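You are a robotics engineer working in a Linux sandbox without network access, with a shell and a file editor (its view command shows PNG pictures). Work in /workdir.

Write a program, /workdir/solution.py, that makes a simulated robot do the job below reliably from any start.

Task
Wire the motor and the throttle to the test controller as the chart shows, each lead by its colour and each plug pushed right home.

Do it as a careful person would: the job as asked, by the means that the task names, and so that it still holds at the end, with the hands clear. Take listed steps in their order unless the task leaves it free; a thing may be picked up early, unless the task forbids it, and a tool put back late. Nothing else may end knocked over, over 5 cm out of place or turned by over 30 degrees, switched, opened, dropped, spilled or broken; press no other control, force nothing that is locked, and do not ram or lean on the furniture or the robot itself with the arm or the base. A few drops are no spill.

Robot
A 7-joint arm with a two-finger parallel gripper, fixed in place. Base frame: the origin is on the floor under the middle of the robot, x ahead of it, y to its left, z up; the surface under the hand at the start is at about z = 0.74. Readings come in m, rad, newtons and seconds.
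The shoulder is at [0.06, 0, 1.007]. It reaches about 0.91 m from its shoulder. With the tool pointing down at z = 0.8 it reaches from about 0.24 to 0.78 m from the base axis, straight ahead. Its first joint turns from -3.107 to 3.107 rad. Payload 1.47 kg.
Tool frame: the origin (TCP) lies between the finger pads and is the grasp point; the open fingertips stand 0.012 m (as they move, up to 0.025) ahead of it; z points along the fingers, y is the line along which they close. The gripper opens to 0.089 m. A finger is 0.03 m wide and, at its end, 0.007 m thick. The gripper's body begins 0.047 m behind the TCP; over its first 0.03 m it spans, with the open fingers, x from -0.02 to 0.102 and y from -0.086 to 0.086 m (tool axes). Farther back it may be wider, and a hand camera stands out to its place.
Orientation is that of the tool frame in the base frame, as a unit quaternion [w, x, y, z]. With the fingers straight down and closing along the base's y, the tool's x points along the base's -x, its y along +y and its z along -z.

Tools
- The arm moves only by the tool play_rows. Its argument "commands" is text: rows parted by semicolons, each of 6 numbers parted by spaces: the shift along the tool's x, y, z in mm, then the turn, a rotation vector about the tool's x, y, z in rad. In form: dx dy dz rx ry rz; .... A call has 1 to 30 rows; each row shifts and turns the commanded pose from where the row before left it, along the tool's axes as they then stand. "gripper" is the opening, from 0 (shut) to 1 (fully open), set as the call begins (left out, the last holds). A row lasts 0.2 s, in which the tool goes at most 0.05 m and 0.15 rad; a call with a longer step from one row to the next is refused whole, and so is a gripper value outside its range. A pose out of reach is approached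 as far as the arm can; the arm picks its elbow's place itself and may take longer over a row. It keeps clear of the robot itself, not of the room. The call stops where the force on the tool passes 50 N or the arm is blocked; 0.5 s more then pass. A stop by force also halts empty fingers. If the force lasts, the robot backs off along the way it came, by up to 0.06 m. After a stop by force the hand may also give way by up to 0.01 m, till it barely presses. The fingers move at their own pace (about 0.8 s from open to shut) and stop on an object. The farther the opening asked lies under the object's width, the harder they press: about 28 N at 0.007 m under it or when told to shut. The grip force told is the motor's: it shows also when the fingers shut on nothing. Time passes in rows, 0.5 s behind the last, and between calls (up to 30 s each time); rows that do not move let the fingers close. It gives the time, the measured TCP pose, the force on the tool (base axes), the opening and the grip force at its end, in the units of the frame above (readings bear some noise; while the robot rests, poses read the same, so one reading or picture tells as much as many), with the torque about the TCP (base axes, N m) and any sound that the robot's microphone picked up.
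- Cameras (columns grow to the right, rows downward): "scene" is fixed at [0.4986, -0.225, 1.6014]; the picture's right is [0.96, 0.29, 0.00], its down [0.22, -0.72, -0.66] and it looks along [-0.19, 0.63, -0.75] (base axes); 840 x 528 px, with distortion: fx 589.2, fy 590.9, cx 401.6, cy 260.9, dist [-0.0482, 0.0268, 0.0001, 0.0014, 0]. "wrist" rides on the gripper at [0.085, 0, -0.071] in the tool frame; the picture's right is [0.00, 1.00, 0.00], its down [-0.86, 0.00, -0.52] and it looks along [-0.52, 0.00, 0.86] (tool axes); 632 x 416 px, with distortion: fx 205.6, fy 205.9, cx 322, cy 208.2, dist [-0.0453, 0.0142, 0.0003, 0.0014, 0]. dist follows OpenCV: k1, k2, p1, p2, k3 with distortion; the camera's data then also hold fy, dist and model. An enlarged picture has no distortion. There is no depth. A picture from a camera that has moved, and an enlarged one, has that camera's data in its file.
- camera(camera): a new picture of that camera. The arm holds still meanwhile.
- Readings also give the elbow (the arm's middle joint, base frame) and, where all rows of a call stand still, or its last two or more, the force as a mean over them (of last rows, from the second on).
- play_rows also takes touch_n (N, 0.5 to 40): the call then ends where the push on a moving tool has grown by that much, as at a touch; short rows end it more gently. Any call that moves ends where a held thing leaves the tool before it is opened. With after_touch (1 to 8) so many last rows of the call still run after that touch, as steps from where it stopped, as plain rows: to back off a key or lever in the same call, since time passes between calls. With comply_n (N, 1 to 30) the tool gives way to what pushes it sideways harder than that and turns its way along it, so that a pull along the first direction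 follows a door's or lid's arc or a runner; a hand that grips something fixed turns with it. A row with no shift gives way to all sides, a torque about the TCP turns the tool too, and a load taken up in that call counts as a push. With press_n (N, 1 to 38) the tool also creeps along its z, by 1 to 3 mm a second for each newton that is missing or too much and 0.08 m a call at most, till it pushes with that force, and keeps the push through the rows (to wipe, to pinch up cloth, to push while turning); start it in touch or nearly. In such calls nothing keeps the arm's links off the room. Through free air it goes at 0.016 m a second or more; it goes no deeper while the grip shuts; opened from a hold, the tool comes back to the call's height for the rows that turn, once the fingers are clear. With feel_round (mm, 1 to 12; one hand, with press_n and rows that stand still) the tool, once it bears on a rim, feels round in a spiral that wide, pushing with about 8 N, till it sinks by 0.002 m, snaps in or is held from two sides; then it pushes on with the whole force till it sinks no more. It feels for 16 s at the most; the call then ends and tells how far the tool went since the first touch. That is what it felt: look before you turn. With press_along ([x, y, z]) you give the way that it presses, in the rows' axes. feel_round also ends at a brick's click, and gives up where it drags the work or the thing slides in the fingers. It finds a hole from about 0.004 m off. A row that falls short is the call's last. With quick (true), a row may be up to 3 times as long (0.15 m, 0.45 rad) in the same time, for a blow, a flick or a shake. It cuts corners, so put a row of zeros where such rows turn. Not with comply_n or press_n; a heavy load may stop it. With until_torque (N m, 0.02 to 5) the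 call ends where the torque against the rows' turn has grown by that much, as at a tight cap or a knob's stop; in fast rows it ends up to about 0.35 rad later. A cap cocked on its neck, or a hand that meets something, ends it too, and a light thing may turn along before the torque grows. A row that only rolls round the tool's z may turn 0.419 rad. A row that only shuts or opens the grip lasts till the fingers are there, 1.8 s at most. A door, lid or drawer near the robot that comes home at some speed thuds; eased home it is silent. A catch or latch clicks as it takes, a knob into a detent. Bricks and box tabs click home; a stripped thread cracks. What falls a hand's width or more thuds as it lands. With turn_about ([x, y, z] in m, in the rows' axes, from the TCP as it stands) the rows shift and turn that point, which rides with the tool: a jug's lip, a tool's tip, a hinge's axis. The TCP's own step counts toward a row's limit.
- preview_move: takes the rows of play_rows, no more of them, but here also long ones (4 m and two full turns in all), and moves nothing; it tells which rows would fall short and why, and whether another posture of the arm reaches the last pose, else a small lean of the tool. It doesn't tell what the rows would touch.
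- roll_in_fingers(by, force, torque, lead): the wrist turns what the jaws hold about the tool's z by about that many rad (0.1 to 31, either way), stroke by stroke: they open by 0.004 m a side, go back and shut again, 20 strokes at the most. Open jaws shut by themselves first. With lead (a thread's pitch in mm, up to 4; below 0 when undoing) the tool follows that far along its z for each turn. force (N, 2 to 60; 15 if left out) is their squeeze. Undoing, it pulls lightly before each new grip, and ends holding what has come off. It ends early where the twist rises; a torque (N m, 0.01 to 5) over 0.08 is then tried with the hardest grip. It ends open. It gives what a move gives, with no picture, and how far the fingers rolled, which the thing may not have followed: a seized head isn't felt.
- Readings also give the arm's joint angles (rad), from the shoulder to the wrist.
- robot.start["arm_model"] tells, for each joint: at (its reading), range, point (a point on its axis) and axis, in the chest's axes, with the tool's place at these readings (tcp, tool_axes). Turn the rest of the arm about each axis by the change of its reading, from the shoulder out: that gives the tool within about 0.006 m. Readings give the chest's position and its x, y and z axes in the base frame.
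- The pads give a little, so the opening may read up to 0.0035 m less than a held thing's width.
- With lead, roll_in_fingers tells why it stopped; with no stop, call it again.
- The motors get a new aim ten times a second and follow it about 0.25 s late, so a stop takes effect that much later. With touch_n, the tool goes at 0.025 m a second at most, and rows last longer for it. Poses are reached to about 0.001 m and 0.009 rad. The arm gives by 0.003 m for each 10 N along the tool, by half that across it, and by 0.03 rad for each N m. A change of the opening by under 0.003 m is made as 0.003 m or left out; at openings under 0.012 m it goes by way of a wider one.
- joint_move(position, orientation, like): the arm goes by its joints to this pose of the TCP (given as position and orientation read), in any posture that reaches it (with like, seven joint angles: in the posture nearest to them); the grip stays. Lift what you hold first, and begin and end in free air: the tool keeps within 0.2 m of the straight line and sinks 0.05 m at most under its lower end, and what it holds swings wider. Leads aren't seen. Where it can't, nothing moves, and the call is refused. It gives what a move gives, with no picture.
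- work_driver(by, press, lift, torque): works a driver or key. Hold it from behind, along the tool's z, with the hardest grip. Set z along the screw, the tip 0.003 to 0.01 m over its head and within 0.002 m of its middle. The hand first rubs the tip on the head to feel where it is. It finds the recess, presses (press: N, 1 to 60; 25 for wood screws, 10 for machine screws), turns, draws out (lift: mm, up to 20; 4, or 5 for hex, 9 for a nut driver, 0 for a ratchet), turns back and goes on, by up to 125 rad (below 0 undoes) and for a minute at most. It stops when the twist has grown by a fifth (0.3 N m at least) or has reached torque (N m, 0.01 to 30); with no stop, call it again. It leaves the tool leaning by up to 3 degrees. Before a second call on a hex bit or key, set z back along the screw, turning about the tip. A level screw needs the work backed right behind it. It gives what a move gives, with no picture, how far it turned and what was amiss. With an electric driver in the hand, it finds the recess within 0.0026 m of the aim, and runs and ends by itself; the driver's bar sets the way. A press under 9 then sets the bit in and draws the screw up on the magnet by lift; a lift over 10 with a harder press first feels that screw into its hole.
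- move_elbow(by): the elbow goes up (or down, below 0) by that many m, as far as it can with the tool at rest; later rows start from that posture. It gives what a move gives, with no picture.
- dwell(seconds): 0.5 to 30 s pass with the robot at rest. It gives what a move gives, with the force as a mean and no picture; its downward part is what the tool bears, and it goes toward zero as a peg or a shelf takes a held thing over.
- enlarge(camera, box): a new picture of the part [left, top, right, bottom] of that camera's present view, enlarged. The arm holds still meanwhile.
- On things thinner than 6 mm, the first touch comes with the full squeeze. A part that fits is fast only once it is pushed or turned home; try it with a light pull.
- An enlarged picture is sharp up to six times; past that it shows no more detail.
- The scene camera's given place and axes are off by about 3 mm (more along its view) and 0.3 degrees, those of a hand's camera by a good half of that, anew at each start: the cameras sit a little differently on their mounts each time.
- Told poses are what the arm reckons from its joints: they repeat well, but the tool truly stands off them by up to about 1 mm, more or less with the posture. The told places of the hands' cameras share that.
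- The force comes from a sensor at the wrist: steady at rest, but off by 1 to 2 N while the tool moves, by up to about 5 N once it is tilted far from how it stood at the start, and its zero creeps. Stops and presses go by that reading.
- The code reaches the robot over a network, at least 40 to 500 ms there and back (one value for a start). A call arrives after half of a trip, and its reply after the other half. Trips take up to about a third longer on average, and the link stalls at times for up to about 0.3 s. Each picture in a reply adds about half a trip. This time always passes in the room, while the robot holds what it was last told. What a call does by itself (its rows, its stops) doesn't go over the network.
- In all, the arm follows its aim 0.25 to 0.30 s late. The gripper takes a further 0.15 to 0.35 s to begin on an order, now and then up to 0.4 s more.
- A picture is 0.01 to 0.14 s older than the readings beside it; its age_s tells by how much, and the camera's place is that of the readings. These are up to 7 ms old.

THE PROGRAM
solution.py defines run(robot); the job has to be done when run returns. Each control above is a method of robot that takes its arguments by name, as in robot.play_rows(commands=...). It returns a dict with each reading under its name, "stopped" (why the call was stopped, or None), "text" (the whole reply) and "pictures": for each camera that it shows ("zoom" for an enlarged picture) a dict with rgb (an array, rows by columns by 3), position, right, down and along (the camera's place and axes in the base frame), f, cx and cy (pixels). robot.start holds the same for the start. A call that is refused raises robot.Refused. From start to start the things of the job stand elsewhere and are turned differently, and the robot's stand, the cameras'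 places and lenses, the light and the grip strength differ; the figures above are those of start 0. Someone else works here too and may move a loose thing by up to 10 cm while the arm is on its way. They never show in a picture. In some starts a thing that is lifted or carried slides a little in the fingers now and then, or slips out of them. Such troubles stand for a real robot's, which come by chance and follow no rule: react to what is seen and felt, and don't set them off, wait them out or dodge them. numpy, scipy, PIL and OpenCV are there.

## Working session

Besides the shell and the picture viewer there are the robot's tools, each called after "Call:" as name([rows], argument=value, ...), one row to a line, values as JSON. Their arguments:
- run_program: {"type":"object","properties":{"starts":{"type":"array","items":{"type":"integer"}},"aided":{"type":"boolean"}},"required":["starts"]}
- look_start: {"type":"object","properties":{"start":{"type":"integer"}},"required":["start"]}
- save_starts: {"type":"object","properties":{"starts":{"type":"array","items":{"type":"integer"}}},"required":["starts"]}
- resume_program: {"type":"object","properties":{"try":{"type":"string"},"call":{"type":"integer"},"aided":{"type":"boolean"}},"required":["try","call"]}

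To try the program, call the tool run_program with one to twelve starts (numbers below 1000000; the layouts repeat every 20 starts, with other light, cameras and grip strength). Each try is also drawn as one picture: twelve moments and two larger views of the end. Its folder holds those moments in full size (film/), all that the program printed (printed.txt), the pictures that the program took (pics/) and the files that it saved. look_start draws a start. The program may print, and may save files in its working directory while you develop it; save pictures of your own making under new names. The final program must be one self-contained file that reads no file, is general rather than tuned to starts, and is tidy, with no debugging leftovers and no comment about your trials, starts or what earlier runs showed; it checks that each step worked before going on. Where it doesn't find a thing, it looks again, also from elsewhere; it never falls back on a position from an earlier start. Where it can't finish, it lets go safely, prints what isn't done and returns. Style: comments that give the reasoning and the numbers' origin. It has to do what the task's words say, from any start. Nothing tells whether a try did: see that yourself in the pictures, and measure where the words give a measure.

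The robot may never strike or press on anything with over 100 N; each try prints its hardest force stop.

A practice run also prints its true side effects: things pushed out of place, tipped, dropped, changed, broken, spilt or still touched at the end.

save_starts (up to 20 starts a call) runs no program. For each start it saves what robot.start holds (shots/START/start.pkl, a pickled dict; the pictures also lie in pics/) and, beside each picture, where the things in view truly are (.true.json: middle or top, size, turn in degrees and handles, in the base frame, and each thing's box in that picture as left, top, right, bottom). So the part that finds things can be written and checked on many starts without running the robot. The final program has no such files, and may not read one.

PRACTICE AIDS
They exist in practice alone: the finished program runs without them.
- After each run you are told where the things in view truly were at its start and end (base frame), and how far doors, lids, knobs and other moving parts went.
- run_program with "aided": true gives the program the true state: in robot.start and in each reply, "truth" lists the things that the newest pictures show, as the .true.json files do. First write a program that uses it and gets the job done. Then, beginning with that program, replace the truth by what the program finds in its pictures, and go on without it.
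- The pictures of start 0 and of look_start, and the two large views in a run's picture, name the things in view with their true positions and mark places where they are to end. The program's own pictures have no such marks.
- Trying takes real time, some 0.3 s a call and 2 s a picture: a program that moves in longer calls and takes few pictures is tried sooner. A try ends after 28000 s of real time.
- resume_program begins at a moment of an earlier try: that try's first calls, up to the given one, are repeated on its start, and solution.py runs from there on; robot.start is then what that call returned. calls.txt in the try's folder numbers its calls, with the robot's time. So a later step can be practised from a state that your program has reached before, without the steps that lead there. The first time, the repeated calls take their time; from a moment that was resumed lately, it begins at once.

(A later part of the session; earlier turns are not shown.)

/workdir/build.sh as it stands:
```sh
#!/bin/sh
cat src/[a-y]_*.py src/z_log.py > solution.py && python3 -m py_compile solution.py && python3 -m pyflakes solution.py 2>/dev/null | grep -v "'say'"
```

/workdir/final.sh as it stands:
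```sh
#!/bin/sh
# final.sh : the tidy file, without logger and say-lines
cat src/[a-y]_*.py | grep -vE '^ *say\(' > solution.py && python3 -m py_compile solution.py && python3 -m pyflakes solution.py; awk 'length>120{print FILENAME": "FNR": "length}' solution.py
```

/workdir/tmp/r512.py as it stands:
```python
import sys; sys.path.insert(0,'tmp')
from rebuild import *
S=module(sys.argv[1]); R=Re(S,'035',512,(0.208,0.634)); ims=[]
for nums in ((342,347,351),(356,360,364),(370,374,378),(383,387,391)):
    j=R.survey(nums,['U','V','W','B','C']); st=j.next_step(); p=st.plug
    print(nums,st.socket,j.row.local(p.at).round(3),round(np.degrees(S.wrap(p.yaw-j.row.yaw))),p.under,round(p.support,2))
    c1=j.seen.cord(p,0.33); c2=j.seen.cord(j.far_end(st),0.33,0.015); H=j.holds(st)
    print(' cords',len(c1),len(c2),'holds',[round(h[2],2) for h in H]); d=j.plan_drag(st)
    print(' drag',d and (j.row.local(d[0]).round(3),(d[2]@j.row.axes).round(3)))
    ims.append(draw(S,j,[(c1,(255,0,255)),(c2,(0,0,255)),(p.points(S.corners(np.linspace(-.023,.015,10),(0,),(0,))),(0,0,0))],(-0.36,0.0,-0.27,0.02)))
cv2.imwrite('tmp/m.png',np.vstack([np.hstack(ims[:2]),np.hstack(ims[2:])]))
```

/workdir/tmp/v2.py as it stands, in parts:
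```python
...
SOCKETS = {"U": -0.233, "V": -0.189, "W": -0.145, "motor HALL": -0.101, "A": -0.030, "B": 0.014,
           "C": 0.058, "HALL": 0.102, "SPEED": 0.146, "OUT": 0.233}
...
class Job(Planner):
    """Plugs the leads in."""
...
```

```bash
cd /workdir; cat src/f_sight.py src/g_job.py
```

```text
# ---- Looking the bench over ----

COLOURS = ("yellow", "green", "blue", "white", "red")
# Where leads can lie, in the row's frame: s from, to, n from, to.
FIELD = (-0.55, 0.57, -0.30, 0.20)
CORD_STEP = 0.006        # a cord is followed in steps of 1.5 times its thickness


def paint(mask, view, points):
    """Fill the picture of a convex solid, given by its corners. What lies beside or behind the lens is cut off."""
    lines = np.vstack([np.linspace(a, b, 12) for a, b in itertools.combinations(points, 2)])
    q = (lines - view.at) @ view.axes
    lines = lines[np.hypot(q[:, 0], q[:, 1]) < 2.4 * q[:, 2]]
    if len(lines) > 2:
        cv2.fillConvexPoly(mask, cv2.convexHull(np.rint(view.pixels(lines)).astype(np.int32)), 1)


class Sight:
    """A wrist picture of the bench, sorted into the leads' colours."""

    def __init__(self, view, row, arm, seated):
        self.view, self.level = view, row.base([0, 0, BODY[2]])
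        hidden = np.zeros(view.rgb.shape[:2], np.uint8)
        for s0, s1, n0, n1, top in BLOCKS[:2]:
            paint(hidden, view, row.base(corners((s0 - 0.002, s1 + 0.002), (n0 - 0.002, n1), (0, top + 0.002))))
        ring = np.array([heading(a) for a in np.arange(12) * np.pi / 6])
        for s, n, radius, top in DRUMS:
            paint(hidden, view, row.base(np.vstack([ring * (radius + 0.004) + [s, n, h] for h in (0.1, top)])))
        for name in seated:
            paint(hidden, view, row.socket(name) + corners((-0.01, 0.01), (-0.039, 0), (-0.009, 0.009)) @ row.axes.T)
        for part in finger_parts(arm.width) + PALM_PARTS[:1]:
            paint(hidden, view, arm.at + part @ arm.axes.T)
        hidden = cv2.dilate(hidden, np.ones((3, 3), np.uint8)) > 0
        u, v = np.meshgrid(np.arange(0, view.size[0], 4), np.arange(0, view.size[1], 4))
        s, n, _ = row.local(view.on_plane(np.c_[u.ravel(), v.ravel()], row.origin)).T
        field = ((s > FIELD[0]) & (s < FIELD[1]) & (n > FIELD[2]) & (n < FIELD[3])).reshape(u.shape)
        hidden |= cv2.resize(field.astype(np.uint8), tuple(view.size), interpolation=cv2.INTER_NEAREST) == 0
        self.shown = (~hidden).astype(np.float32)
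        self.grey = np.median(view.rgb[~hidden] if not hidden.all() else view.rgb.reshape(-1, 3), 0).astype(np.float32)
        ratio = cv2.GaussianBlur(view.rgb.astype(np.float32), (0, 0), 0.6) / self.grey
        self.own = {name: share * self.shown for name, share in colour_maps(ratio, 0.3, 0.7).items()}
        # White and black are judged against the bench nearby (the median over 0.07 m), which has shadows.
        level = np.where(hidden, 1.0, ratio.mean(2))
        size = int(np.clip(0.07 * view.f[0] / (view.at[2] - BENCH_Z) / 8, 3, 100)) * 2 + 1
        near = cv2.medianBlur(np.clip(level[::4, ::4] * 100, 0, 255).astype(np.uint8), size)
        near = cv2.resize(near, tuple(view.size)).astype(np.float32) / 100 + 1e-3
        self.own["white"] = ramp(ratio.min(2) / near, 1.12, 1.40) * self.shown
        self.dark = ramp(ratio.max(2) / near, 0.75, 0.5) * self.shown

    def others(self, colour):
        return np.max([share for name, share in self.own.items() if name != colour], 0)

    def read(self, image, points):
        return np.nan_to_num(self.view.sample(points, image))

    def plugs(self, colour):
        """The plugs of one colour that lie on the bench, best first."""
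        view, own, rest = self.view, self.own[colour], self.others(colour)
        scale = view.f[0] / (view.at[2] - BENCH_Z)
        # A cord is too thin to fill a blur of 4 mm; a plug's body isn't.
        bulk = cv2.GaussianBlur(own, (0, 0), 0.004 * scale)
        window = np.ones((int(0.02 * scale) | 1,) * 2, np.uint8)
        labels, count = ndimage.label((bulk > 0.55) & (bulk == cv2.dilate(bulk, window)), np.ones((3, 3)))
        if not count:
            return []
        tops = sorted(ndimage.maximum_position(bulk, labels, range(1, count + 1)), key=lambda top: -bulk[top])[:12]
        body = np.minimum(own + 0.7 * rest, 1)
        found = [self.match(colour, middle, own, body) for middle in view.on_plane(np.fliplr(tops), self.level)]
        kept = []
        for plug in sorted(found, key=lambda plug: -plug.support):
            if plug.support > 0.55 and not any(plug.overlaps(other) for other in kept):
                plug.under = self.cover(plug)
                kept.append(plug)
        return kept

    def cover(self, plug):
        """The colour of a cord that lies across the plug's top, or None."""
        top = plug.points(corners(np.linspace(-0.014, 0.014, 15), np.linspace(-0.006, 0.006, 7), (BODY[2],)))
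        shares = {name: self.read(share, top).mean() for name, share in self.own.items() if name != plug.colour}
        return max(shares, key=shares.get) if max(shares.values()) > 0.05 else None

    def match(self, colour, middle, own, body):
        """The best pose near a point: own colour on the body, none beside it or ahead, and a black boot behind."""
        inside = corners(np.linspace(-0.012, 0.012, 7), (-0.0055, -0.004, 0, 0.004, 0.0055), (-0.002, 0.004))
        boot = corners((-0.0185, -0.0205), (-0.0015, 0, 0.0015), (0.002,))
        best = Plug.lying(colour, middle, 0.0)
        for yaws, reach, step in ((np.arange(0, 360, 12), 0.012, 0.002), (np.arange(-9, 10, 3), 0.002, 0.0007)):
            places = best.at + lattice(([1, 0, 0], reach, step), ([0, 1, 0], reach, step))
            scores = []
            for yaw in best.yaw + rad(yaws):
                axes = turn(UP * yaw)
                # Seen aslant, the body's top and foot spread its outline by this much.
                sight = (middle - self.view.at) @ axes
                spread = BODY[:2] + 0.005 * abs(sight[:2] / sight[2]) + 0.003
                nose = spread[0] + (PIN[colour] if colour == "white" else 0)
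                outside = np.vstack([corners(np.linspace(-0.012, 0.012, 7), (-spread[1], spread[1]), (0,)),
                                     corners((-spread[0], nose), (-0.006, -0.005, 0.005, 0.006), (0,))])
                on, off, black = (self.read(image, places[:, None] + local @ axes.T).mean(1)
                                  for image, local in ((body, inside), (own, outside), (self.dark, boot)))
                score = 0.75 * on - 0.6 * off + 0.25 * black
                scores.append((score.max(), yaw, places[score.argmax()]))
            score, yaw, place = max(scores, key=lambda item: item[0])
            best = Plug.lying(colour, place, yaw)
        # A plug that is partly hidden may be matched askew, so a whole view of it is to rank higher.
        whole = self.read(self.shown, best.points(corners((-0.024, -0.012, 0, 0.012, 0.02), (-0.007, 0.007), (0,))))
        best.support = float(score * (0.7 + 0.3 * whole.mean()))
        return best


class Survey:
    """What several sights show together: the loose plugs, and a map of each colour on the bench."""

    CELL = 0.0015

    def __init__(self, row):
        self.row = row
        s, n = np.meshgrid(np.arange(*FIELD[:2], self.CELL), np.arange(*FIELD[2:], self.CELL))
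        self.cells = row.base(np.stack([s, n, np.full(s.shape, 0.003)], -1))
        self.steepness = np.zeros(s.shape)
        self.maps = {colour: np.zeros(s.shape, np.float32) for colour in COLOURS}
        self.plugs = {colour: [] for colour in COLOURS}
        self.gaps = {}

    def add(self, sight, colours):
        # Each cell is taken from the sight that looks down on it most steeply, where height shifts things least.
        rays = sight.view.at - self.cells
        steepness = rays[..., 2] / np.linalg.norm(rays, axis=-1) * (sight.read(sight.shown, self.cells) > 0.99)
        better = steepness > self.steepness
        self.steepness[better] = steepness[better]
        for colour in COLOURS:
            self.maps[colour][better] = sight.read(sight.own[colour], self.cells)[better]
        for colour in colours:
            plugs, self.plugs[colour] = self.plugs[colour] + sight.plugs(colour), []
            for plug in sorted(plugs, key=lambda plug: -plug.support):
                if not any(plug.overlaps(other) for other in self.plugs[colour]):
                    self.plugs[colour].append(plug)
        self.gaps = {}

    def read(self, image, points):
        return np.nan_to_num(sample(image, (self.row.local(points)[..., :2] - FIELD[::2]) / self.CELL))

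    def others(self, colour):
        return np.max([share for name, share in self.maps.items() if name != colour], 0)

    def gap(self, points, colours):
        """The least distance from these points to a lead of one of the colours."""
        for colour in set(colours) - set(self.gaps):
            self.gaps[colour] = (ndimage.distance_transform_edt(self.maps[colour] < 0.4) * self.CELL).astype(np.float32)
        return min((self.read(self.gaps[colour], points).min() for colour in colours), default=np.inf)

    def cord(self, plug, length, leeway=0.003):
        """Points along a plug's cord from its boot on; the search carries on under other cords."""
        own = cv2.GaussianBlur(self.maps[plug.colour], (0, 0), 1.0)
        worth = np.minimum(own + 0.3 * self.others(plug.colour), 1)
        paths = plug.points([[-BODY[0] - BOOT, y, 0] for y in np.arange(-leeway, leeway + 0.001, 0.003)])[:, None]
        paths[..., 2] = self.row.origin[2] + 0.002
        yaws, scores = np.full(len(paths), plug.yaw + np.pi), np.zeros(len(paths))
        # Where a cord has been pinched and pulled, it keeps a sharp corner.
        bends = rad([-42, -24, -12, -4, 4, 12, 24, 42])
        for _ in range(int(length / CORD_STEP)):
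            yaws = (yaws[:, None] + bends).ravel()
            paths = np.repeat(paths, len(bends), 0)
            ahead = paths[:, -1] + CORD_STEP * np.c_[np.cos(yaws), np.sin(yaws), np.zeros(len(yaws))]
            scores = (scores[:, None] - bends ** 2).ravel() + self.read(worth, ahead)
            keep = np.argsort(-scores)[:150]
            paths, yaws, scores = np.concatenate([paths, ahead[:, None]], 1)[keep], yaws[keep], scores[keep]
        on_cord = np.r_[True, self.read(worth, paths[0, 1:]) > 0.2]
        lost = np.nonzero(np.convolve(~on_cord, np.ones(4), "valid") == 4)[0]
        path = paths[0, :lost[0]] if len(lost) else paths[0]
        return path[:1 + np.nonzero(np.r_[True, self.read(own, path)[1:] > 0.2])[0][-1]]

    def finger_room(self, colour, point, yaw):
        """The share of the fingers' footprint at a point of a cord that is free of everything but that cord."""
        local = corners(np.arange(-0.018, 0.019, 0.003), np.arange(-0.0195, 0.02, 0.0015), (0,))
        points = point + local @ turn(UP * yaw).T
        own_loop = self.read(self.maps[colour], points) * (abs(local[:, 1]) > 0.008)
        return np.mean(self.read(self.others(colour), points) + own_loop < 0.4)


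# ---- The hand at the bench ----

GRIP_OPENING = 0.027     # 6 mm to spare on each side of a plug
CORD_OPENING = 0.016     # the same on each side of a cord, which is 4 mm thick
CORD_LENGTH = 0.36       # from boot to boot
CARRY_H = 0.062          # a carried plug and the fingertips then pass 7 mm over the seated plugs
ALOFT_H = 0.26           # a move by the joints may sink 0.05 m; the fingertips then still clear the wheel
SNAG_N = 5               # the least force that pulls a plug out of its socket


class Trouble(Exception):
    """A step didn't work; the hand lets go and the bench is looked over again."""


def grasp_pose(plug, yaw, lean):
    """The pads' front corner 3 mm behind the end of the body, their lowest corner 0.3 mm over the bench."""
    front = FINGER_HALF * np.cos(lean) + FINGER_TIP * np.sin(lean)
    drop = FINGER_TIP * np.cos(lean) + FINGER_HALF * abs(np.sin(lean))
    return Pose(plug.at + heading(yaw) * (BODY[0] - 0.003 - front) + UP * (drop + 0.0003 - BODY[2]), yaw, lean)


def holding(held, at, yaw):
    """The hand's pose that brings a held plug level, to this place and pointing this way."""
    axes = turn(UP * yaw) @ held.axes.T
    pose = Pose.of(at, axes)
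    return pose.shifted(-pose.axes @ held.at)


class Bench:
    """The hand at the bench: finding the boxes, looking, and moving clear of things."""

    def __init__(self, robot):
        self.arm = Arm(robot)
        self.row = None
        self.seated = {}
        self.among_leads = False
        self.free_force = self.arm.force
        self.grey = None

    def room(self, pose, width=GRIP_OPENING):
        return hand_room(self.row, pose, width, self.seated)

    def fits(self, pose, width=GRIP_OPENING):
        return in_reach(pose) and self.room(pose, width) > 0

    def move(self, *poses, **options):
        """Once the fingers have been among the leads, the hand feels its way until it has been aloft again."""
        if self.among_leads:
            options["touch_n"] = SNAG_N
        stopped = self.arm.go(*poses, step=0.03, **options)
        if stopped or np.linalg.norm(self.arm.at - poses[-1].at) > 0.008:
            raise Trouble("the hand didn't get where it was sent")

    def rise(self, height):
        """Straight up. A taut cord can cling to a finger's edge; then the hand gives way to it till it drops off."""
        arm = self.arm
        for _ in range(8):
            pull = arm.force - self.free_force
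            if self.among_leads and np.linalg.norm(pull) > 1.5:
                say("give way", pull.round(1), round(arm.at[2] - BENCH_Z, 3))
                ways = [arm.pose.shifted(pull / np.linalg.norm(pull) * length).raised_to(0.035)
                        for length in (0.035, 0.02, 0.01, 0.004)]
                arm.go(next((way for way in ways if self.fits(way, arm.width)), arm.pose), step=0.005, touch_n=SNAG_N)
            if arm.go(within_reach(arm.pose.raised_to(height)), step=0.02, touch_n=3):
                say("snag on rising", (arm.force - self.free_force).round(1), round(arm.at[2] - BENCH_Z, 3))
                continue
            # No cord that is plugged in at both ends reaches as high as ALOFT_H.
            self.among_leads &= height < ALOFT_H
            # The sensor's zero shifts by up to 2 N when the hand turns; unlike a cord's pull, that stays the same.
            left = arm.force - self.free_force
            if not self.among_leads or np.linalg.norm(left) < 1.5 or np.linalg.norm(left - pull) < 0.7:
                return
        raise Trouble("a cord has caught on the hand")

    def travel(self, goal, width):
        """With the hand empty: up as far as the way needs, across, and down. Nothing on the bench overhangs it."""
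        arm, opening = self.arm, {"gripper": width / OPEN}
        aloft = [within_reach(pose.raised_to(ALOFT_H)) for pose in (arm.pose, goal)]
        by_joints = max(arm.at[2], goal.at[2]) > BENCH_Z + 0.16
        for height in np.arange(0.09, 0.34, 0.03):
            start, end = arm.pose.raised_to(height), goal.raised_to(height)
            legs = [(start, aloft[0]), (aloft[1], end)] if by_joints else [(start, end)]
            way = [pose for a, b in legs for pose in [a] + a.toward(b, 0.02)]
            if min(self.room(pose, max(width, arm.width)) for pose in way) > 0.012:
                break
        if start.at[2] > arm.at[2] + 0.002 and abs(width - arm.width) > 0.005:
            self.move(start)
        if not by_joints:
            return self.move(start, end, goal, **opening)
        if self.among_leads:
            self.rise(ALOFT_H)
        elif arm.at[2] < BENCH_Z + ALOFT_H - 0.005:
            self.move(start, aloft[0])
        if arm.swing(aloft[1]):
            raise Trouble("the hand was stopped on its way")
        return self.move(end, goal, **opening)

    def station(self, s, n, h, lean, width=OPEN):
        """Brings the wrist camera to a place in the row's frame, or as near as the arm reaches."""
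        self.travel(within_reach(self.arm.camera_pose(self.row.base([s, n, h]), self.row.yaw, rad(lean))), width)
        self.arm.rest()

    def glimpse(self, place, yaw):
        """The best match of the row as seen from 0.36 m above a place, which shows the bench up to 0.3 m ahead."""
        arm = self.arm
        camera = place * [1, 1, 0] + UP * (BENCH_Z + 0.36)
        arm.swing(within_reach(arm.camera_pose(camera, yaw, rad(30))))
        arm.rest()
        views = arm.look(), arm.look(camera + heading(yaw) * 0.18 - UP * 0.32, 1.5)
        return max(map(find_row, views), key=lambda match: match[0])

    def find_boxes(self):
        """A first, rough place of the row. Specks can mimic its pattern, but not at one place from two viewpoints.

        After the start's pictures, each find is looked at from the front; without one, the hand looks all round.
        """
        arm, found = self.arm, []
        bearings = arm.pose.yaw - arm.pose.twist + np.array([0.0, -0.5, 0.5, -1.0, 1.0, -1.5])
        looks = [(SHOULDER + heading(yaw) * radius, yaw) for radius in (0.47, 0.38) for yaw in bearings]
        matches = [find_row(View(picture)) for picture in arm.robot.start["pictures"].values()]
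        for _ in range(20):
            say("rough row", [(round(score, 1), row and (row.origin[:2].round(3).tolist(), round(np.degrees(row.yaw)))) for score, row in matches])
            for score, row in sorted((match for match in matches if match[0] > 3.5), key=lambda match: match[0]):
                # A row that shows only in part may be matched one pitch of the sockets (0.044 m) aside.
                for other_score, other in found:
                    if np.linalg.norm(row.origin - other.origin) < 0.06 and abs(wrap(row.yaw - other.yaw)) < 0.1:
                        self.row = row if score > other_score else other
                        return
                found.append((score, row))
                looks.insert(0, (row.base([0, -0.18, 0]), row.yaw))
            if not looks:
                break
            matches = [self.glimpse(*looks.pop(0))]
        raise Trouble("the sockets are nowhere in sight")

    def calibrate(self):
        """The camera's told place can be 7 mm off, so measure it against the fingers, over the grey bench."""
        arm = self.arm
        for s in (0.0, 0.15, -0.15, 0.3):
            self.station(s, -0.12, 0.36, 15, width=0.03)
            arm.grip(0.03)
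            view = arm.look(arm.at + arm.axes @ [0.005, 0, 0.02], 6)
            offset, miss = camera_offset(view, arm.at, arm.axes, arm.width)
            say("camera", (offset * 1000).round(2), np.percentile(miss, [50, 75]))
            if np.sort(miss)[len(miss) * 3 // 4] < 0.0002:
                arm.eye_error = offset
                return
        raise Trouble("the fingers don't show clearly in the wrist camera")

    def measure_sockets(self):
        """An overview, then five close pictures along the row, all with the hand turned alike."""
        for s, n, h in ((0.0, -0.16, 0.31), (0.04, -0.19, 0.28), (-0.04, -0.13, 0.34)):
            self.station(s, n, h, 27)
            score, row = find_row(self.arm.look(self.row.base([0, 0, SOCKET_H]), 1.3))
            if score < 4.5 or np.linalg.norm(row.origin - self.row.origin) > 0.1:
                continue
            self.row, views = row, []
            for s in (-0.2, -0.1, 0.0, 0.1, 0.2):
                self.station(s, -0.10, 0.21, 20)
                views.append(self.arm.look(row.base([s, 0, SOCKET_H]), 2.2))
            # Shifted by one pitch, the pattern still fits seven holes, so those shifts are tried as well.
            rows = [fit_row(views, Row(row.base([shift, 0, 0]), row.yaw))[0] for shift in (0, -0.044, 0.044)]
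            self.row, count, miss = max((fit_row(views, row) for row in rows), key=lambda fit: fit[1])
            say("row", score, self.row.origin, np.degrees(row.yaw), [fit_row(views, row)[1] for row in rows], count, miss)
            if count > 8 and miss < 0.0004:
                return
        raise Trouble("the sockets can't be measured")

    def read_wiring(self):
        """The chart from the scene camera, once two pictures agree. The arm moves between them, as it may hide it."""
        arm, readings = self.arm, []
        views = [View(arm.robot.start["pictures"]["scene"])]
        for s in (0.2, -0.3, 0.3, 0.0, -0.15):
            views.append(arm.scene(self.row.base([0.05, 0.3, 0.17]), 1.5))
            for view in views:
                tries = (read_chart(view, self.row, vivid) for vivid in (0.45, 0.3))
                wiring = next(filter(None, tries), None)
                if wiring and wiring in readings:
                    return wiring
                readings.append(wiring)
            self.station(s, -0.18, 0.25, 10)
            views = [arm.scene()]
        raise Trouble("the chart can't be read")

    def sight(self, point, zoom):
        """The hand rests in free air for a sight, so this is also where the force sensor's zero is taken."""
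        if not self.among_leads:
            self.free_force = self.arm.force
        sight = Sight(self.arm.look(point, zoom), self.row, self.arm, self.seated)
        self.grey = sight.grey
        return sight

    def survey(self, wanted, least):
        """Looks the bench over from `least` places, and from more while any of the wanted plugs doesn't show well."""
        survey, side = Survey(self.row), 1 if self.row.local(self.arm.at)[0] > 0 else -1
        stations = [(0.30 * side, -0.07, 0.38), (0.0, -0.12, 0.38), (-0.30 * side, -0.07, 0.38),
                    (-0.17 * side, -0.12, 0.28), (0.17 * side, -0.12, 0.28), (0.42 * side, 0.04, 0.38),
                    (0.0, -0.22, 0.34), (-0.42 * side, 0.04, 0.38)]
        for k, (s, n, h) in enumerate(stations):
            found = {colour: sum(plug.support > 0.7 for plug in survey.plugs[colour]) for colour in wanted}
            if k >= least and all(found[colour] >= count for colour, count in wanted.items()):
                break
            self.station(s, n, h, 18)
            survey.add(self.sight(self.row.base([s, n - 0.03, 0]), 1.7), wanted)
        return survey
```

```bash
cd /workdir; cat src/h_plan.py src/c_sockets.py src/d_chart.py
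```

```text
# ---- Planning ----

# One plug and the socket that it is to go into; `other` is the lead's second plug while that is loose and in sight.
Step = collections.namedtuple("Step", "plug socket other")
BEST_MERIT = 2.5         # of a plug that points at the boxes and has no cord within 0.03 m


def cord_line(first, second):
    """Roughly how a cord lies between two plugs: a curve of its length that leaves each along its axis."""
    t = np.linspace(0, 1, 60)[:, None]
    for handle in np.arange(0.03, 0.4, 0.01):
        a, b, d, c = ((plug.tail - back * plug.axes[:, 0])[:2] for plug in (first, second) for back in (0, handle))
        curve = (1 - t) ** 3 * a + 3 * (1 - t) ** 2 * t * b + 3 * (1 - t) * t ** 2 * c + t ** 3 * d
        if np.linalg.norm(np.diff(curve, axis=0), axis=1).sum() > CORD_LENGTH:
            break
    return curve


def cord_grasp(point, yaw, lean):
    """The pads' lowest edge on the bench, at a point of a cord's axis."""
    pose = Pose(point, yaw, lean)
    return pose.shifted(-pose.axes @ [-FINGER_HALF if lean else 0.0, 0, FINGER_TIP] - UP * 0.002)


class Planner(Bench):
    """Decides which plug comes next, how it is taken, and how an awkward one is brought into the open."""

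    def __init__(self, robot):
        super().__init__(robot)
        self.wiring = {}
        self.seen = None
        self.awkward = []
        self.failures = collections.Counter()

    def free_sockets(self, colour):
        return [name for name in self.wiring[colour] if name not in self.seated]

    def loops(self):
        return tuple(colour for colour in self.wiring if not self.free_sockets(colour))

    def plug_in(self, socket, colour):
        return Plug.lying(colour, self.row.socket(socket) - self.row.normal * BODY[0], self.row.yaw)

    def plug_on_bench(self, colour, at, yaw):
        return Plug.lying(colour, [at[0], at[1], self.row.origin[2] + BODY[2]], yaw)

    def towed(self, plug, point, length):
        """A loose plug once its cord, `length` from its middle, is taken to a point: it follows a straight cord."""
        away = (plug.at - point) * [1, 1, 0]
        if np.linalg.norm(away) <= length:
            return plug
        yaw = np.arctan2(away[1], away[0])
        return self.plug_on_bench(plug.colour, point + heading(yaw) * length, yaw)

    def left_behind(self, step, lane):
        """The lead's other plug, once this one has been carried along a lane in front of the row to its socket."""
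        plug = step.other
        for n in (lane, -BODY[0]):
            # The cord loses 30 mm in the bend behind the carried plug.
            boot = self.row.base([SOCKETS[step.socket], n - BODY[0] - BOOT, 0])
            plug = self.towed(plug, boot, CORD_LENGTH + BODY[0] + BOOT - 0.03)
        return plug

    def lanes(self, step):
        """How far in front of the row a plug is best carried. A far lane draws a towed plug clear of the boxes."""
        if step.other is None or np.linalg.norm(step.other.at - self.row.socket(step.socket)) < 0.3:
            return -0.06, -0.09, -0.12, -0.15, -0.18, -0.21
        second = next(name for name in self.wiring[step.plug.colour] if name != step.socket)

        def worth(lane):
            plug = self.left_behind(step, lane)
            merit = self.merit(plug, Step(plug, second, None))
            return -10 - lane if merit is None else merit + 2 * lane

        return sorted((-0.12, -0.15, -0.18, -0.21, -0.235), key=worth, reverse=True)

    def home(self, held, socket, gap=0.0):
        return holding(held, self.row.socket(socket) - self.row.normal * (BODY[0] + gap), self.row.yaw)

    def direct_grasp(self, plug, socket):
        """A grasp with which the plug can go straight into its socket, or None.

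        The less the hand leans, the more of the pads bears on the plug; but it has to lean to keep its camera off
        the motor's wheel, and leaning reaches farther. 2.5 degrees are kept in hand for a plug that lies tilted.
        """
        for lean in rad([15, 20, 25, 29]):
            grasp, less = grasp_pose(plug, plug.yaw, lean), grasp_pose(plug, plug.yaw, lean - rad(2.5))
            if self.fits(grasp) and all(self.fits(self.home(plug.seen_from(pose.at, pose.axes), socket))
                                        for pose in (grasp, less)):
                return grasp
        return None

    def any_grasp(self, plug):
        """A grasp that only serves to lay the plug down elsewhere, or None."""
        poses = [grasp_pose(plug, plug.yaw + flip, rad(lean)) for lean in (8, 0, 18, 28) for flip in (0, np.pi)]
        return next((pose for pose in poses if self.fits(pose)), None)

    def is_awkward(self, colour, at, part="plug"):
        """Whether a grip on a plug has failed at this place before, or a cord has been pinched there already."""
        return any((name, kind) == (colour, part) and np.linalg.norm(place - at) < 0.012
                   for name, kind, place in self.awkward)

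    def hidden_plug(self, colour):
        """A stand-in for a plug that doesn't show: where its cord, followed from the seated end, goes out of sight."""
        for socket in set(self.wiring[colour]) & set(self.seated):
            # The cord's first stretch hangs in the air, so the map may show it 15 mm aside.
            cord = self.seen.cord(self.plug_in(socket, colour), CORD_LENGTH, leeway=0.015)
            if len(cord) > 15:
                yaw = np.arctan2(*(cord[-1] - cord[-4])[1::-1])
                plug = self.plug_on_bench(colour, cord[-1] + heading(yaw) * (BODY[0] + BOOT), yaw)
                self.awkward.append((colour, "plug", plug.at))
                return [plug]
        return []

    def open_steps(self):
        """Each loose plug with its socket. A lead's left plug goes left, so that its cord gets no twist."""
        steps = []
        for colour in self.wiring:
            sockets = self.free_sockets(colour)
            plugs = sorted(self.seen.plugs[colour][:len(sockets)], key=lambda plug: self.row.local(plug.at)[0])
            if len(plugs) == 2:
                steps += [Step(plugs[k], sockets[k], plugs[1 - k]) for k in (0, 1)]
            elif plugs:
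                s = self.row.local(plugs[0].at)[0]
                steps.append(Step(plugs[0], min(sockets, key=lambda name: abs(SOCKETS[name] - s)), None))
        return steps or [Step(plug, self.free_sockets(colour)[0], None) for colour in self.wiring
                         if self.free_sockets(colour) for plug in self.hidden_plug(colour)]

    def next_step(self):
        """The first step of the order in which the fewest plugs come to lie under a cord before their turn."""
        steps = {step.socket: step for step in self.open_steps()}
        if not steps:
            raise Trouble("no loose plug is in sight")

        @functools.lru_cache(None)
        def place(socket, colour, moved):
            """A lead's plug once the ends named in `moved` are plugged in."""
            if socket in moved or socket not in steps:
                return self.plug_in(socket, colour)
            return self.left_behind(steps[moved[0]], -0.2) if moved else steps[socket].plug

        @functools.lru_cache(None)
        def buried(plug, socket, colour, moved):
            """The chance that a plug lies under a lead by then."""
            if not moved and plug is steps[socket].plug:
                return float(plug.under == colour)
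            ends = [place(name, colour, moved) for name in self.wiring[colour]]
            line = cord_line(*ends)
            if colour == plug.colour:
                line = line[30:] if socket == self.wiring[colour][0] else line[:30]
            bodies = [end.points([[x, 0, 0] for x in (-0.012, 0, 0.012)])[:, :2] for end in ends if end is not plug]
            body = plug.points([[-0.012, 0, 0], [0.012, 0, 0]])[:, :2]
            distance = cKDTree(np.vstack([line] + bodies)).query(body)[0]
            # The fingers reach 21 mm to each side, and the curve is good to about as much.
            return np.exp(-(distance.min() / 0.028) ** 2)

        @functools.lru_cache(None)
        def going_first(socket):
            """Of a lead's plugs, first goes one that is easy to take. Passing the other would wind the cord up."""
            plug, _, other = steps[socket]
            outward = 1 if socket == self.wiring[plug.colour][1] else -1
            beyond = (SOCKETS[socket] - self.row.local(other.at)[0]) * outward
            hard = self.is_awkward(plug.colour, plug.at) or not self.direct_grasp(plug, socket)
            return 2.5 * ramp(-beyond, -0.02, 0.06) + 0.4 * hard + 0.3 * abs(beyond)

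        @functools.lru_cache(None)
        def best(done):
            moved = {colour: tuple(name for name in pair if name in done) for colour, pair in self.wiring.items()}
            half_done = sum(len(set(self.free_sockets(colour)) - done) == 1 for colour in self.wiring)
            options = []
            for socket in steps.keys() - done:
                plug, _, other = steps[socket]
                now = place(socket, plug.colour, moved[plug.colour])
                cost = sum(buried(now, socket, colour, moved[colour]) for colour in self.wiring) + 0.01 * half_done
                if other is not None and not moved[plug.colour]:
                    cost += going_first(socket)
                # A plug that keeps failing mustn't hold up the others.
                cost += 0.3 * max(0, self.failures[socket] - 3) * (len(steps) - len(done))
                options.append((cost + best(done | {socket})[0], socket))
            return min(options, default=(0.0, None))

        say("plan", round(best(frozenset())[0], 2), {k: self.row.local(v.plug.at)[:2].round(2).tolist() for k, v in steps.items()})
        return steps[best(frozenset())[1]]

    def far_end(self, step):
        """The lead's other plug, seated or loose; None if it isn't in sight."""
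        colour = step.plug.colour
        return next((self.plug_in(name, colour) for name in self.wiring[colour] if name in self.seated), step.other)

    def merit(self, plug, step):
        """How well a plug would lie: None unless it could be plugged in from there, else more for more room."""
        s, n, _ = self.row.local(plug.at)
        if n < -0.22 or abs(s) > 0.46:
            return None
        # Stiff cord doesn't land quite as reckoned, so the grasp has to work 12 mm nearer to the boxes as well.
        nearer = self.row.normal * 0.012 - self.row.axes[:, 0] * 0.012 * np.sign(s)
        if not all(self.direct_grasp(Plug(plug.colour, plug.at + by, plug.axes), step.socket) for by in (nearer, 0)):
            return None
        gap = self.seen.gap(plug.points([[x, 0, 0] for x in (-0.022, -0.011, 0, 0.011)]), set(COLOURS) - {plug.colour})
        merit = BEST_MERIT * min(gap / 0.03, 1) - 0.3 * abs(wrap(plug.yaw - self.row.yaw))
        if step.other is not None:
            crossed = (s > self.row.local(step.other.at)[0]) == (step.socket == self.wiring[plug.colour][0])
            merit -= 1.5 * crossed + 2 * (np.linalg.norm(step.other.at - plug.at) < 0.045)
        return merit

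    def plan_lay_down(self, held, step):
        """The hand's pose that lays a held plug on the best free place nearby, or None."""
        now, far, options = held.carried_by(self.arm.at, self.arm.axes), self.far_end(step), []
        for shift in lattice((self.row.axes[:, 0], 0.12, 0.03), (self.row.normal, 0.15, 0.03)):
            for yaw in self.row.yaw + rad([0, -35, 35, -70, 70]):
                plug = self.plug_on_bench(held.colour, now.at + shift, yaw)
                taut = far and np.linalg.norm(plug.points([-0.06, 0, 0]) - far.tail) > CORD_LENGTH - 0.10
                pose = holding(held, plug.at + UP * 0.001, yaw)
                if not taut and self.row.local(plug.at)[1] < -0.06 and self.fits(pose):
                    merit = self.merit(plug, step)
                    if merit is not None:
                        options.append((merit - 5 * np.linalg.norm(shift), pose))
        return max(options, key=lambda option: option[0])[1] if options else None

    def holds(self, step):
        """Places to pinch a plug's cord: (point, heading toward the plug, length of cord up to the plug).

        The cord is followed from both ends. A plug that is tilted or half hidden may be seen the wrong way round;
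        then no cord shows behind it.
        """
        near, far, holds = (step.plug, 0.003), self.far_end(step), []
        if len(self.seen.cord(step.plug, 0.06)) < 5:
            near = Plug.lying(step.plug.colour, step.plug.at, step.plug.yaw + np.pi), 0.009
        for end, leeway in [near] + ([(far, 0.015)] if far else []):
            cord = self.seen.cord(end, CORD_LENGTH - 0.03, leeway)
            for k in range(5, len(cord) - 2, 2):
                back = np.arctan2(*(cord[k - 2] - cord[k + 2])[1::-1])
                yaw, length = (back + np.pi, CORD_LENGTH - CORD_STEP * k) if end is far else (back, CORD_STEP * k)
                new = all(np.linalg.norm(cord[k] - hold[0]) > 0.008 for hold in holds)
                if new and length < 0.25 and not self.is_awkward(end.colour, cord[k], "cord"):
                    holds.append((cord[k], yaw, length))
        return holds

    def can_pull_to(self, step, point, length):
        """Whether the cord, pinched `length` from its plug, can be taken to a point and stay slack behind it."""
        s, n, _ = self.row.local(point)
        far = self.far_end(step)
        taut = far and far is not step.other and np.linalg.norm(point - far.tail) > CORD_LENGTH - length - 0.02
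        return n > -0.28 and abs(s) < 0.5 and not taut

    def prospect(self, plug, step):
        """The merit of a towed plug's place or, less a charge, of one that a second pull the same way would reach."""
        merits = []
        for more in (0.0, 0.04, 0.08, 0.13, 0.18):
            later = Plug(plug.colour, plug.points([-more, 0, 0]), plug.axes)
            charge = 1.5 + 10 * more if more else 0.0
            reached = not more or self.can_pull_to(step, later.points([-0.06, 0, 0]), 0.04)
            if not reached or max(merits, default=-9) > BEST_MERIT - charge:
                break
            merit = self.merit(later, step)
            if merit is not None:
                merits.append(merit - charge)
        # Failing that, any pull that brings the plug toward the open bench in front is a step on.
        s, n, _ = self.row.local(plug.at)
        return max(merits, default=-3.5 - 15 * np.hypot(s - np.clip(s, -0.35, 0.35), n + 0.13))

    def plan_drag(self, step):
        """(point of the cord, grasp, shift) for the pull that should leave the plug lying best, or None."""
        plug, options = step.plug, []
        for point, yaw, length in self.holds(step):
            grasps = [cord_grasp(point, yaw + flip, rad(lean)) for lean in (0, 14, 28) for flip in (0, np.pi)]
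            grasp = next((pose for pose in grasps if self.fits(pose, CORD_OPENING)), None)
            if grasp is None:
                continue
            # A finger that lands on another cord can't close on this one.
            taken = 1 - self.seen.finger_room(plug.colour, point, yaw)
            cost = min(100 * taken, 4 + 10 * taken) + 3 * length
            for angle, pull in itertools.product(rad(np.arange(-100, 101, 25)), (0.04, 0.07, 0.10, 0.14, 0.18, 0.22)):
                shift = -heading(yaw + angle) * pull
                after = self.towed(plug, point + shift, length + BODY[0] + BOOT)
                if np.linalg.norm(after.at - plug.at) < 0.015 or not self.can_pull_to(step, point + shift, length):
                    continue
                # Fingers that are drawn through the loop of a plugged-in lead pull it taut.
                through_loop = self.seen.gap(np.linspace(point, point + shift, 30), self.loops()) < 0.012
                options.append((cost + 3 * pull + 0.3 * abs(angle) + 2 * through_loop, after, point, grasp, shift))
        best, choice = -np.inf, None
        for cost, after, point, grasp, shift in sorted(options, key=lambda option: option[0]):
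            if BEST_MERIT - cost < best:
                break
            score = self.prospect(after, step) - cost
            way = grasp.toward(grasp.shifted(shift), 0.03)
            if score > best and all(self.fits(pose, CORD_OPENING) for pose in way):
                best, choice = score, (point, grasp, shift)
        say("drag score", round(best, 2), len(options))
        return choice


def hole_pixel(view, row, name):
    """The middle of a socket's dark opening, from a 22 mm patch of the panel; None if it doesn't show whole."""
    s, h = np.meshgrid(*[np.arange(-0.011, 0.0111, 0.0002)] * 2)
    points = row.socket(name) + s[..., None] * row.axes[:, 0] + h[..., None] * UP
    light = view.sample(points, view.rgb.astype(np.float32).mean(2))
    if np.isnan(light).any():
        return None
    panel = np.percentile(light, 60)
    labels, count = ndimage.label(light < 0.72 * panel)
    middles = []
    for blob in (labels == k for k in range(1, count + 1)):
        # The smallest opening has 20 mm2, which is 500 of these samples.
        if blob.sum() > 250 and blob[1:-1, 1:-1].sum() == blob.sum():
            weight = ramp(light / panel, 0.85, 0.6) * ndimage.binary_dilation(blob, iterations=5)
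            middles.append((points * weight[..., None]).sum((0, 1)) / weight.sum())
    if not middles:
        return None
    return view.pixels(min(middles, key=lambda p: np.linalg.norm(p - row.socket(name))))


def foot_shift(view, row, name):
    """How much farther out than reckoned the box's foot shows beside a socket, as a length at the socket."""
    beside = SOCKETS[name] + np.r_[-0.036:-0.013:0.004, 0.012:0.035:0.004]
    ends = view.pixels(row.base([[[s, 0, 0], [s + 0.004, 0, 0]] for s in beside]))
    normals, scale = across(ends), pixels_per_metre(view, row.socket(name))
    offsets = np.arange(-0.003 * scale, 0.003 * scale, 0.5)
    # The picture's rows run outward, from the light panel to the darker bench.
    profiles = edge_profiles(edge_image(view).mean(2), ends, normals * np.sign(normals[:, 1:]), offsets)
    return np.median(peaks(-np.gradient(profiles, axis=1), offsets)[0]) / scale


def fit_row(views, row):
    """(Row, number of sockets seen, typical miss in m) that best explains the holes in several pictures."""
    seen = [(view, name, hole_pixel(view, row, name)) for view in views for name in SOCKETS]
    seen = [item for item in seen if item[2] is not None]
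    count = len({name for _, name, _ in seen})
    if count < 4:
        return row, count, np.inf

    def misses(x):
        trial, out = Row(row.origin + x[:3], row.yaw + x[3]), []
        for view, name, pixel in seen:
            q = (trial.socket(name) - view.at) @ view.axes @ turn(x[4:])
            out.append((q[:2] / q[2] - (pixel - view.centre) / view.f) * q[2] / 0.0002)
        # The camera's axes are told to about 0.003 rad.
        return np.r_[np.ravel(out), x[4:] / 0.003]

    fit = least_squares(misses, np.zeros(7), loss="soft_l1", x_scale=0.001)
    return Row(row.origin + fit.x[:3], row.yaw + fit.x[3]), count, 0.0002 * np.median(abs(fit.fun[:-3]))


# ---- Reading the chart ----

def line_ends(mask, middle, frame):
    """Heights of the left and right end of one colour's line, or None; `frame` turns pixels into the chart's units.

    In lengths of the red line, the other three lie 0.6 to 1.4 above it, span the same gap and are 0.04 thick.
    A mere speck, or a patch that is thicker or reaches farther, is something behind the chart.
    """
    labels, _ = ndimage.label(mask, np.ones((3, 3)))
    parts = [(np.argwhere(labels == k)[:, ::-1] - middle) @ frame
             for k in np.nonzero(np.bincount(labels.ravel()) > 10)[0] if k]
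    parts = [part for part in parts if (abs(part - [0, 1.0]) < [0.85, 0.6]).all() and np.ptp(part[:, 0]) > 0.15
             and len(part) * abs(np.linalg.det(frame)) < 0.075 * np.hypot(*np.ptp(part, axis=0))]
    if not parts:
        return None
    x, y = np.vstack(parts).T
    ends = y[x < x.min() + 0.08], y[x > x.max() - 0.08]
    if not 0.85 < np.ptp(x) < 1.2 or max(np.ptp(end) for end in ends) > 0.09:
        return None
    return [end.mean() for end in ends]


def read_chart(view, row, vivid):
    """{colour: its two sockets} from a picture of the chart, or None if the lines don't show whole.

    The chart lists U, V, W downward on the left and A, B, C on the right, joined by lines in the leads' colours,
    with the throttle's red line below them. Only the HALL sockets take the white blades. A pixel counts for a line
    from `vivid` times its colour's full saturation; blur thins the colour out.
    """
    # The board leans back by about 32 degrees behind the boxes; unroll that plane at 2 mm a pixel.
    right, up = np.meshgrid(np.arange(-0.55, 0.65, 0.002), np.arange(-0.15, 0.50, 0.002))
    points = row.base(np.stack([right, 0.26 + up * np.sin(rad(32)), 0.085 + up * np.cos(rad(32))], -1))
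    sheet = np.nan_to_num(view.sample(points, view.rgb.astype(np.float32)))
    light = sheet.min(2)
    paper = np.median(sheet[light >= np.percentile(light, 94)], 0) + 1e-3
    maps = {name: share > 0.5 for name, share in colour_maps(sheet / paper * 2, vivid - 0.1, vivid + 0.1).items()}
    blank = ((sheet / paper).min(2) > 0.7).astype(np.float32)
    labels, count = ndimage.label(maps["red"], np.ones((3, 3)))
    for bar in np.argsort(-np.bincount(labels.ravel())[1:])[:min(count, 12)] + 1:
        dots = np.argwhere(labels == bar)[:, ::-1].astype(float)
        middle = dots.mean(0)
        along = np.linalg.eigh((dots - middle).T @ (dots - middle))[1][:, 1]
        frame = np.sign(along[0]) * np.column_stack([along, [-along[1], along[0]]])
        length, thickness = np.ptp((dots - middle) @ frame, axis=0)
        if length < 30 or length < 5 * thickness or abs(along[0]) < 0.8:
            continue
        beside = corners(np.linspace(-0.35, 0.35, 8), (-0.12, 0.12), (0,))[:, :2] * length @ frame.T + middle
        ends = {colour: line_ends(maps[colour], middle, frame / length) for colour in ("yellow", "green", "blue")}
        if np.nan_to_num(sample(blank, beside)).mean() < 0.8 or None in ends.values():
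            continue
        # The ends have to form three evenly spaced rows that are level from side to side.
        rows = np.sort(list(ends.values()), axis=0)
        gaps = np.diff(rows, axis=0)
        say("chart", np.round(rows.T, 2).tolist())
        if gaps.min() > 0.12 and gaps.max() < 1.3 * gaps.min() and np.ptp(rows, axis=1).max() < 0.4 * gaps.min():
            left, right = (sorted(ends, key=lambda colour: -ends[colour][side]) for side in (0, 1))
            wiring = {colour: ("UVW"[left.index(colour)], "ABC"[right.index(colour)]) for colour in ends}
            return {**wiring, "white": ("motor HALL", "HALL"), "red": ("SPEED", "OUT")}
    return None
```

```bash
cd /workdir; cat src/[a-y]_*.py > tmp/v2.py; timeout 500 python3 tmp/r512.py tmp/v2.py 2>&1 | tail -15; ./build.sh; cat >> solution.py <<'EOF'

_ah = Job.all_home
def _forced(self):
    if not hasattr(self, '_done'):
        self._done = True
        k = int(abs(self.row.origin[0]) * 1e5) % 10
        names = list(SOCKETS)
        for name in (names[k], names[(k + 3) % 10]):
            if name in self.confirmed:
                self.confirmed[name] -= 0.002
                print("forced re-push", name)
    return _ah(self)
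Job.all_home = _forced
EOF
python3 -m py_compile solution.py; echo ok
df -h /workdir | tail -1
```

```text
  say plan 0.2 {'A': [-0.15, -0.03], 'motor HALL': [0.18, -0.07], 'HALL': [0.25, -0.04], 'SPEED': [0.29, -0.13], 'OUT': [0.36, -0.09]}
(356, 360, 364) A [-0.149 -0.033  0.007] -168 None 0.66
 cords 1 55 holds [0.03, 0.04, 0.05, 0.07, 0.08, 0.09, 0.1, 0.11, 0.13, 0.14, 0.15, 0.16, 0.17, 0.19, 0.2, 0.21, 0.22, 0.23, 0.25, 0.25, 0.23]
  say drag score 1.68 385
 drag (array([-0.202, -0.137,  0.002]), array([-0.083, -0.056,  0.   ]))
  say plan 0.2 {'A': [-0.15, -0.03], 'motor HALL': [0.18, -0.07], 'HALL': [0.25, -0.04], 'SPEED': [0.29, -0.13], 'OUT': [0.36, -0.09]}
(370, 374, 378) A [-0.149 -0.033  0.007] -171 None 0.63
 cords 1 54 holds [0.03, 0.04, 0.05, 0.07, 0.08, 0.09, 0.1, 0.11, 0.13, 0.14, 0.15, 0.16, 0.17, 0.19, 0.2, 0.21, 0.22, 0.23, 0.25, 0.25, 0.23]
  say drag score 1.68 387
 drag (array([-0.202, -0.136,  0.002]), array([-0.084, -0.054,  0.   ]))
  say plan 0.2 {'A': [-0.15, -0.04], 'motor HALL': [0.18, -0.07], 'HALL': [0.25, -0.04], 'SPEED': [0.29, -0.13], 'OUT': [0.36, -0.09]}
(383, 387, 391) A [-0.149 -0.039  0.007] -144 None 0.68
 cords 1 55 holds [0.25, 0.23, 0.22, 0.21, 0.2, 0.19, 0.17, 0.16, 0.15, 0.14, 0.13, 0.11, 0.1, 0.09, 0.08, 0.07, 0.05]
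  say drag score 1.8 299
 drag (array([-0.192, -0.13 ,  0.002]), array([-0.079, -0.062,  0.   ]))
ok
/dev/vda        252G   12G   70G  15% /
```

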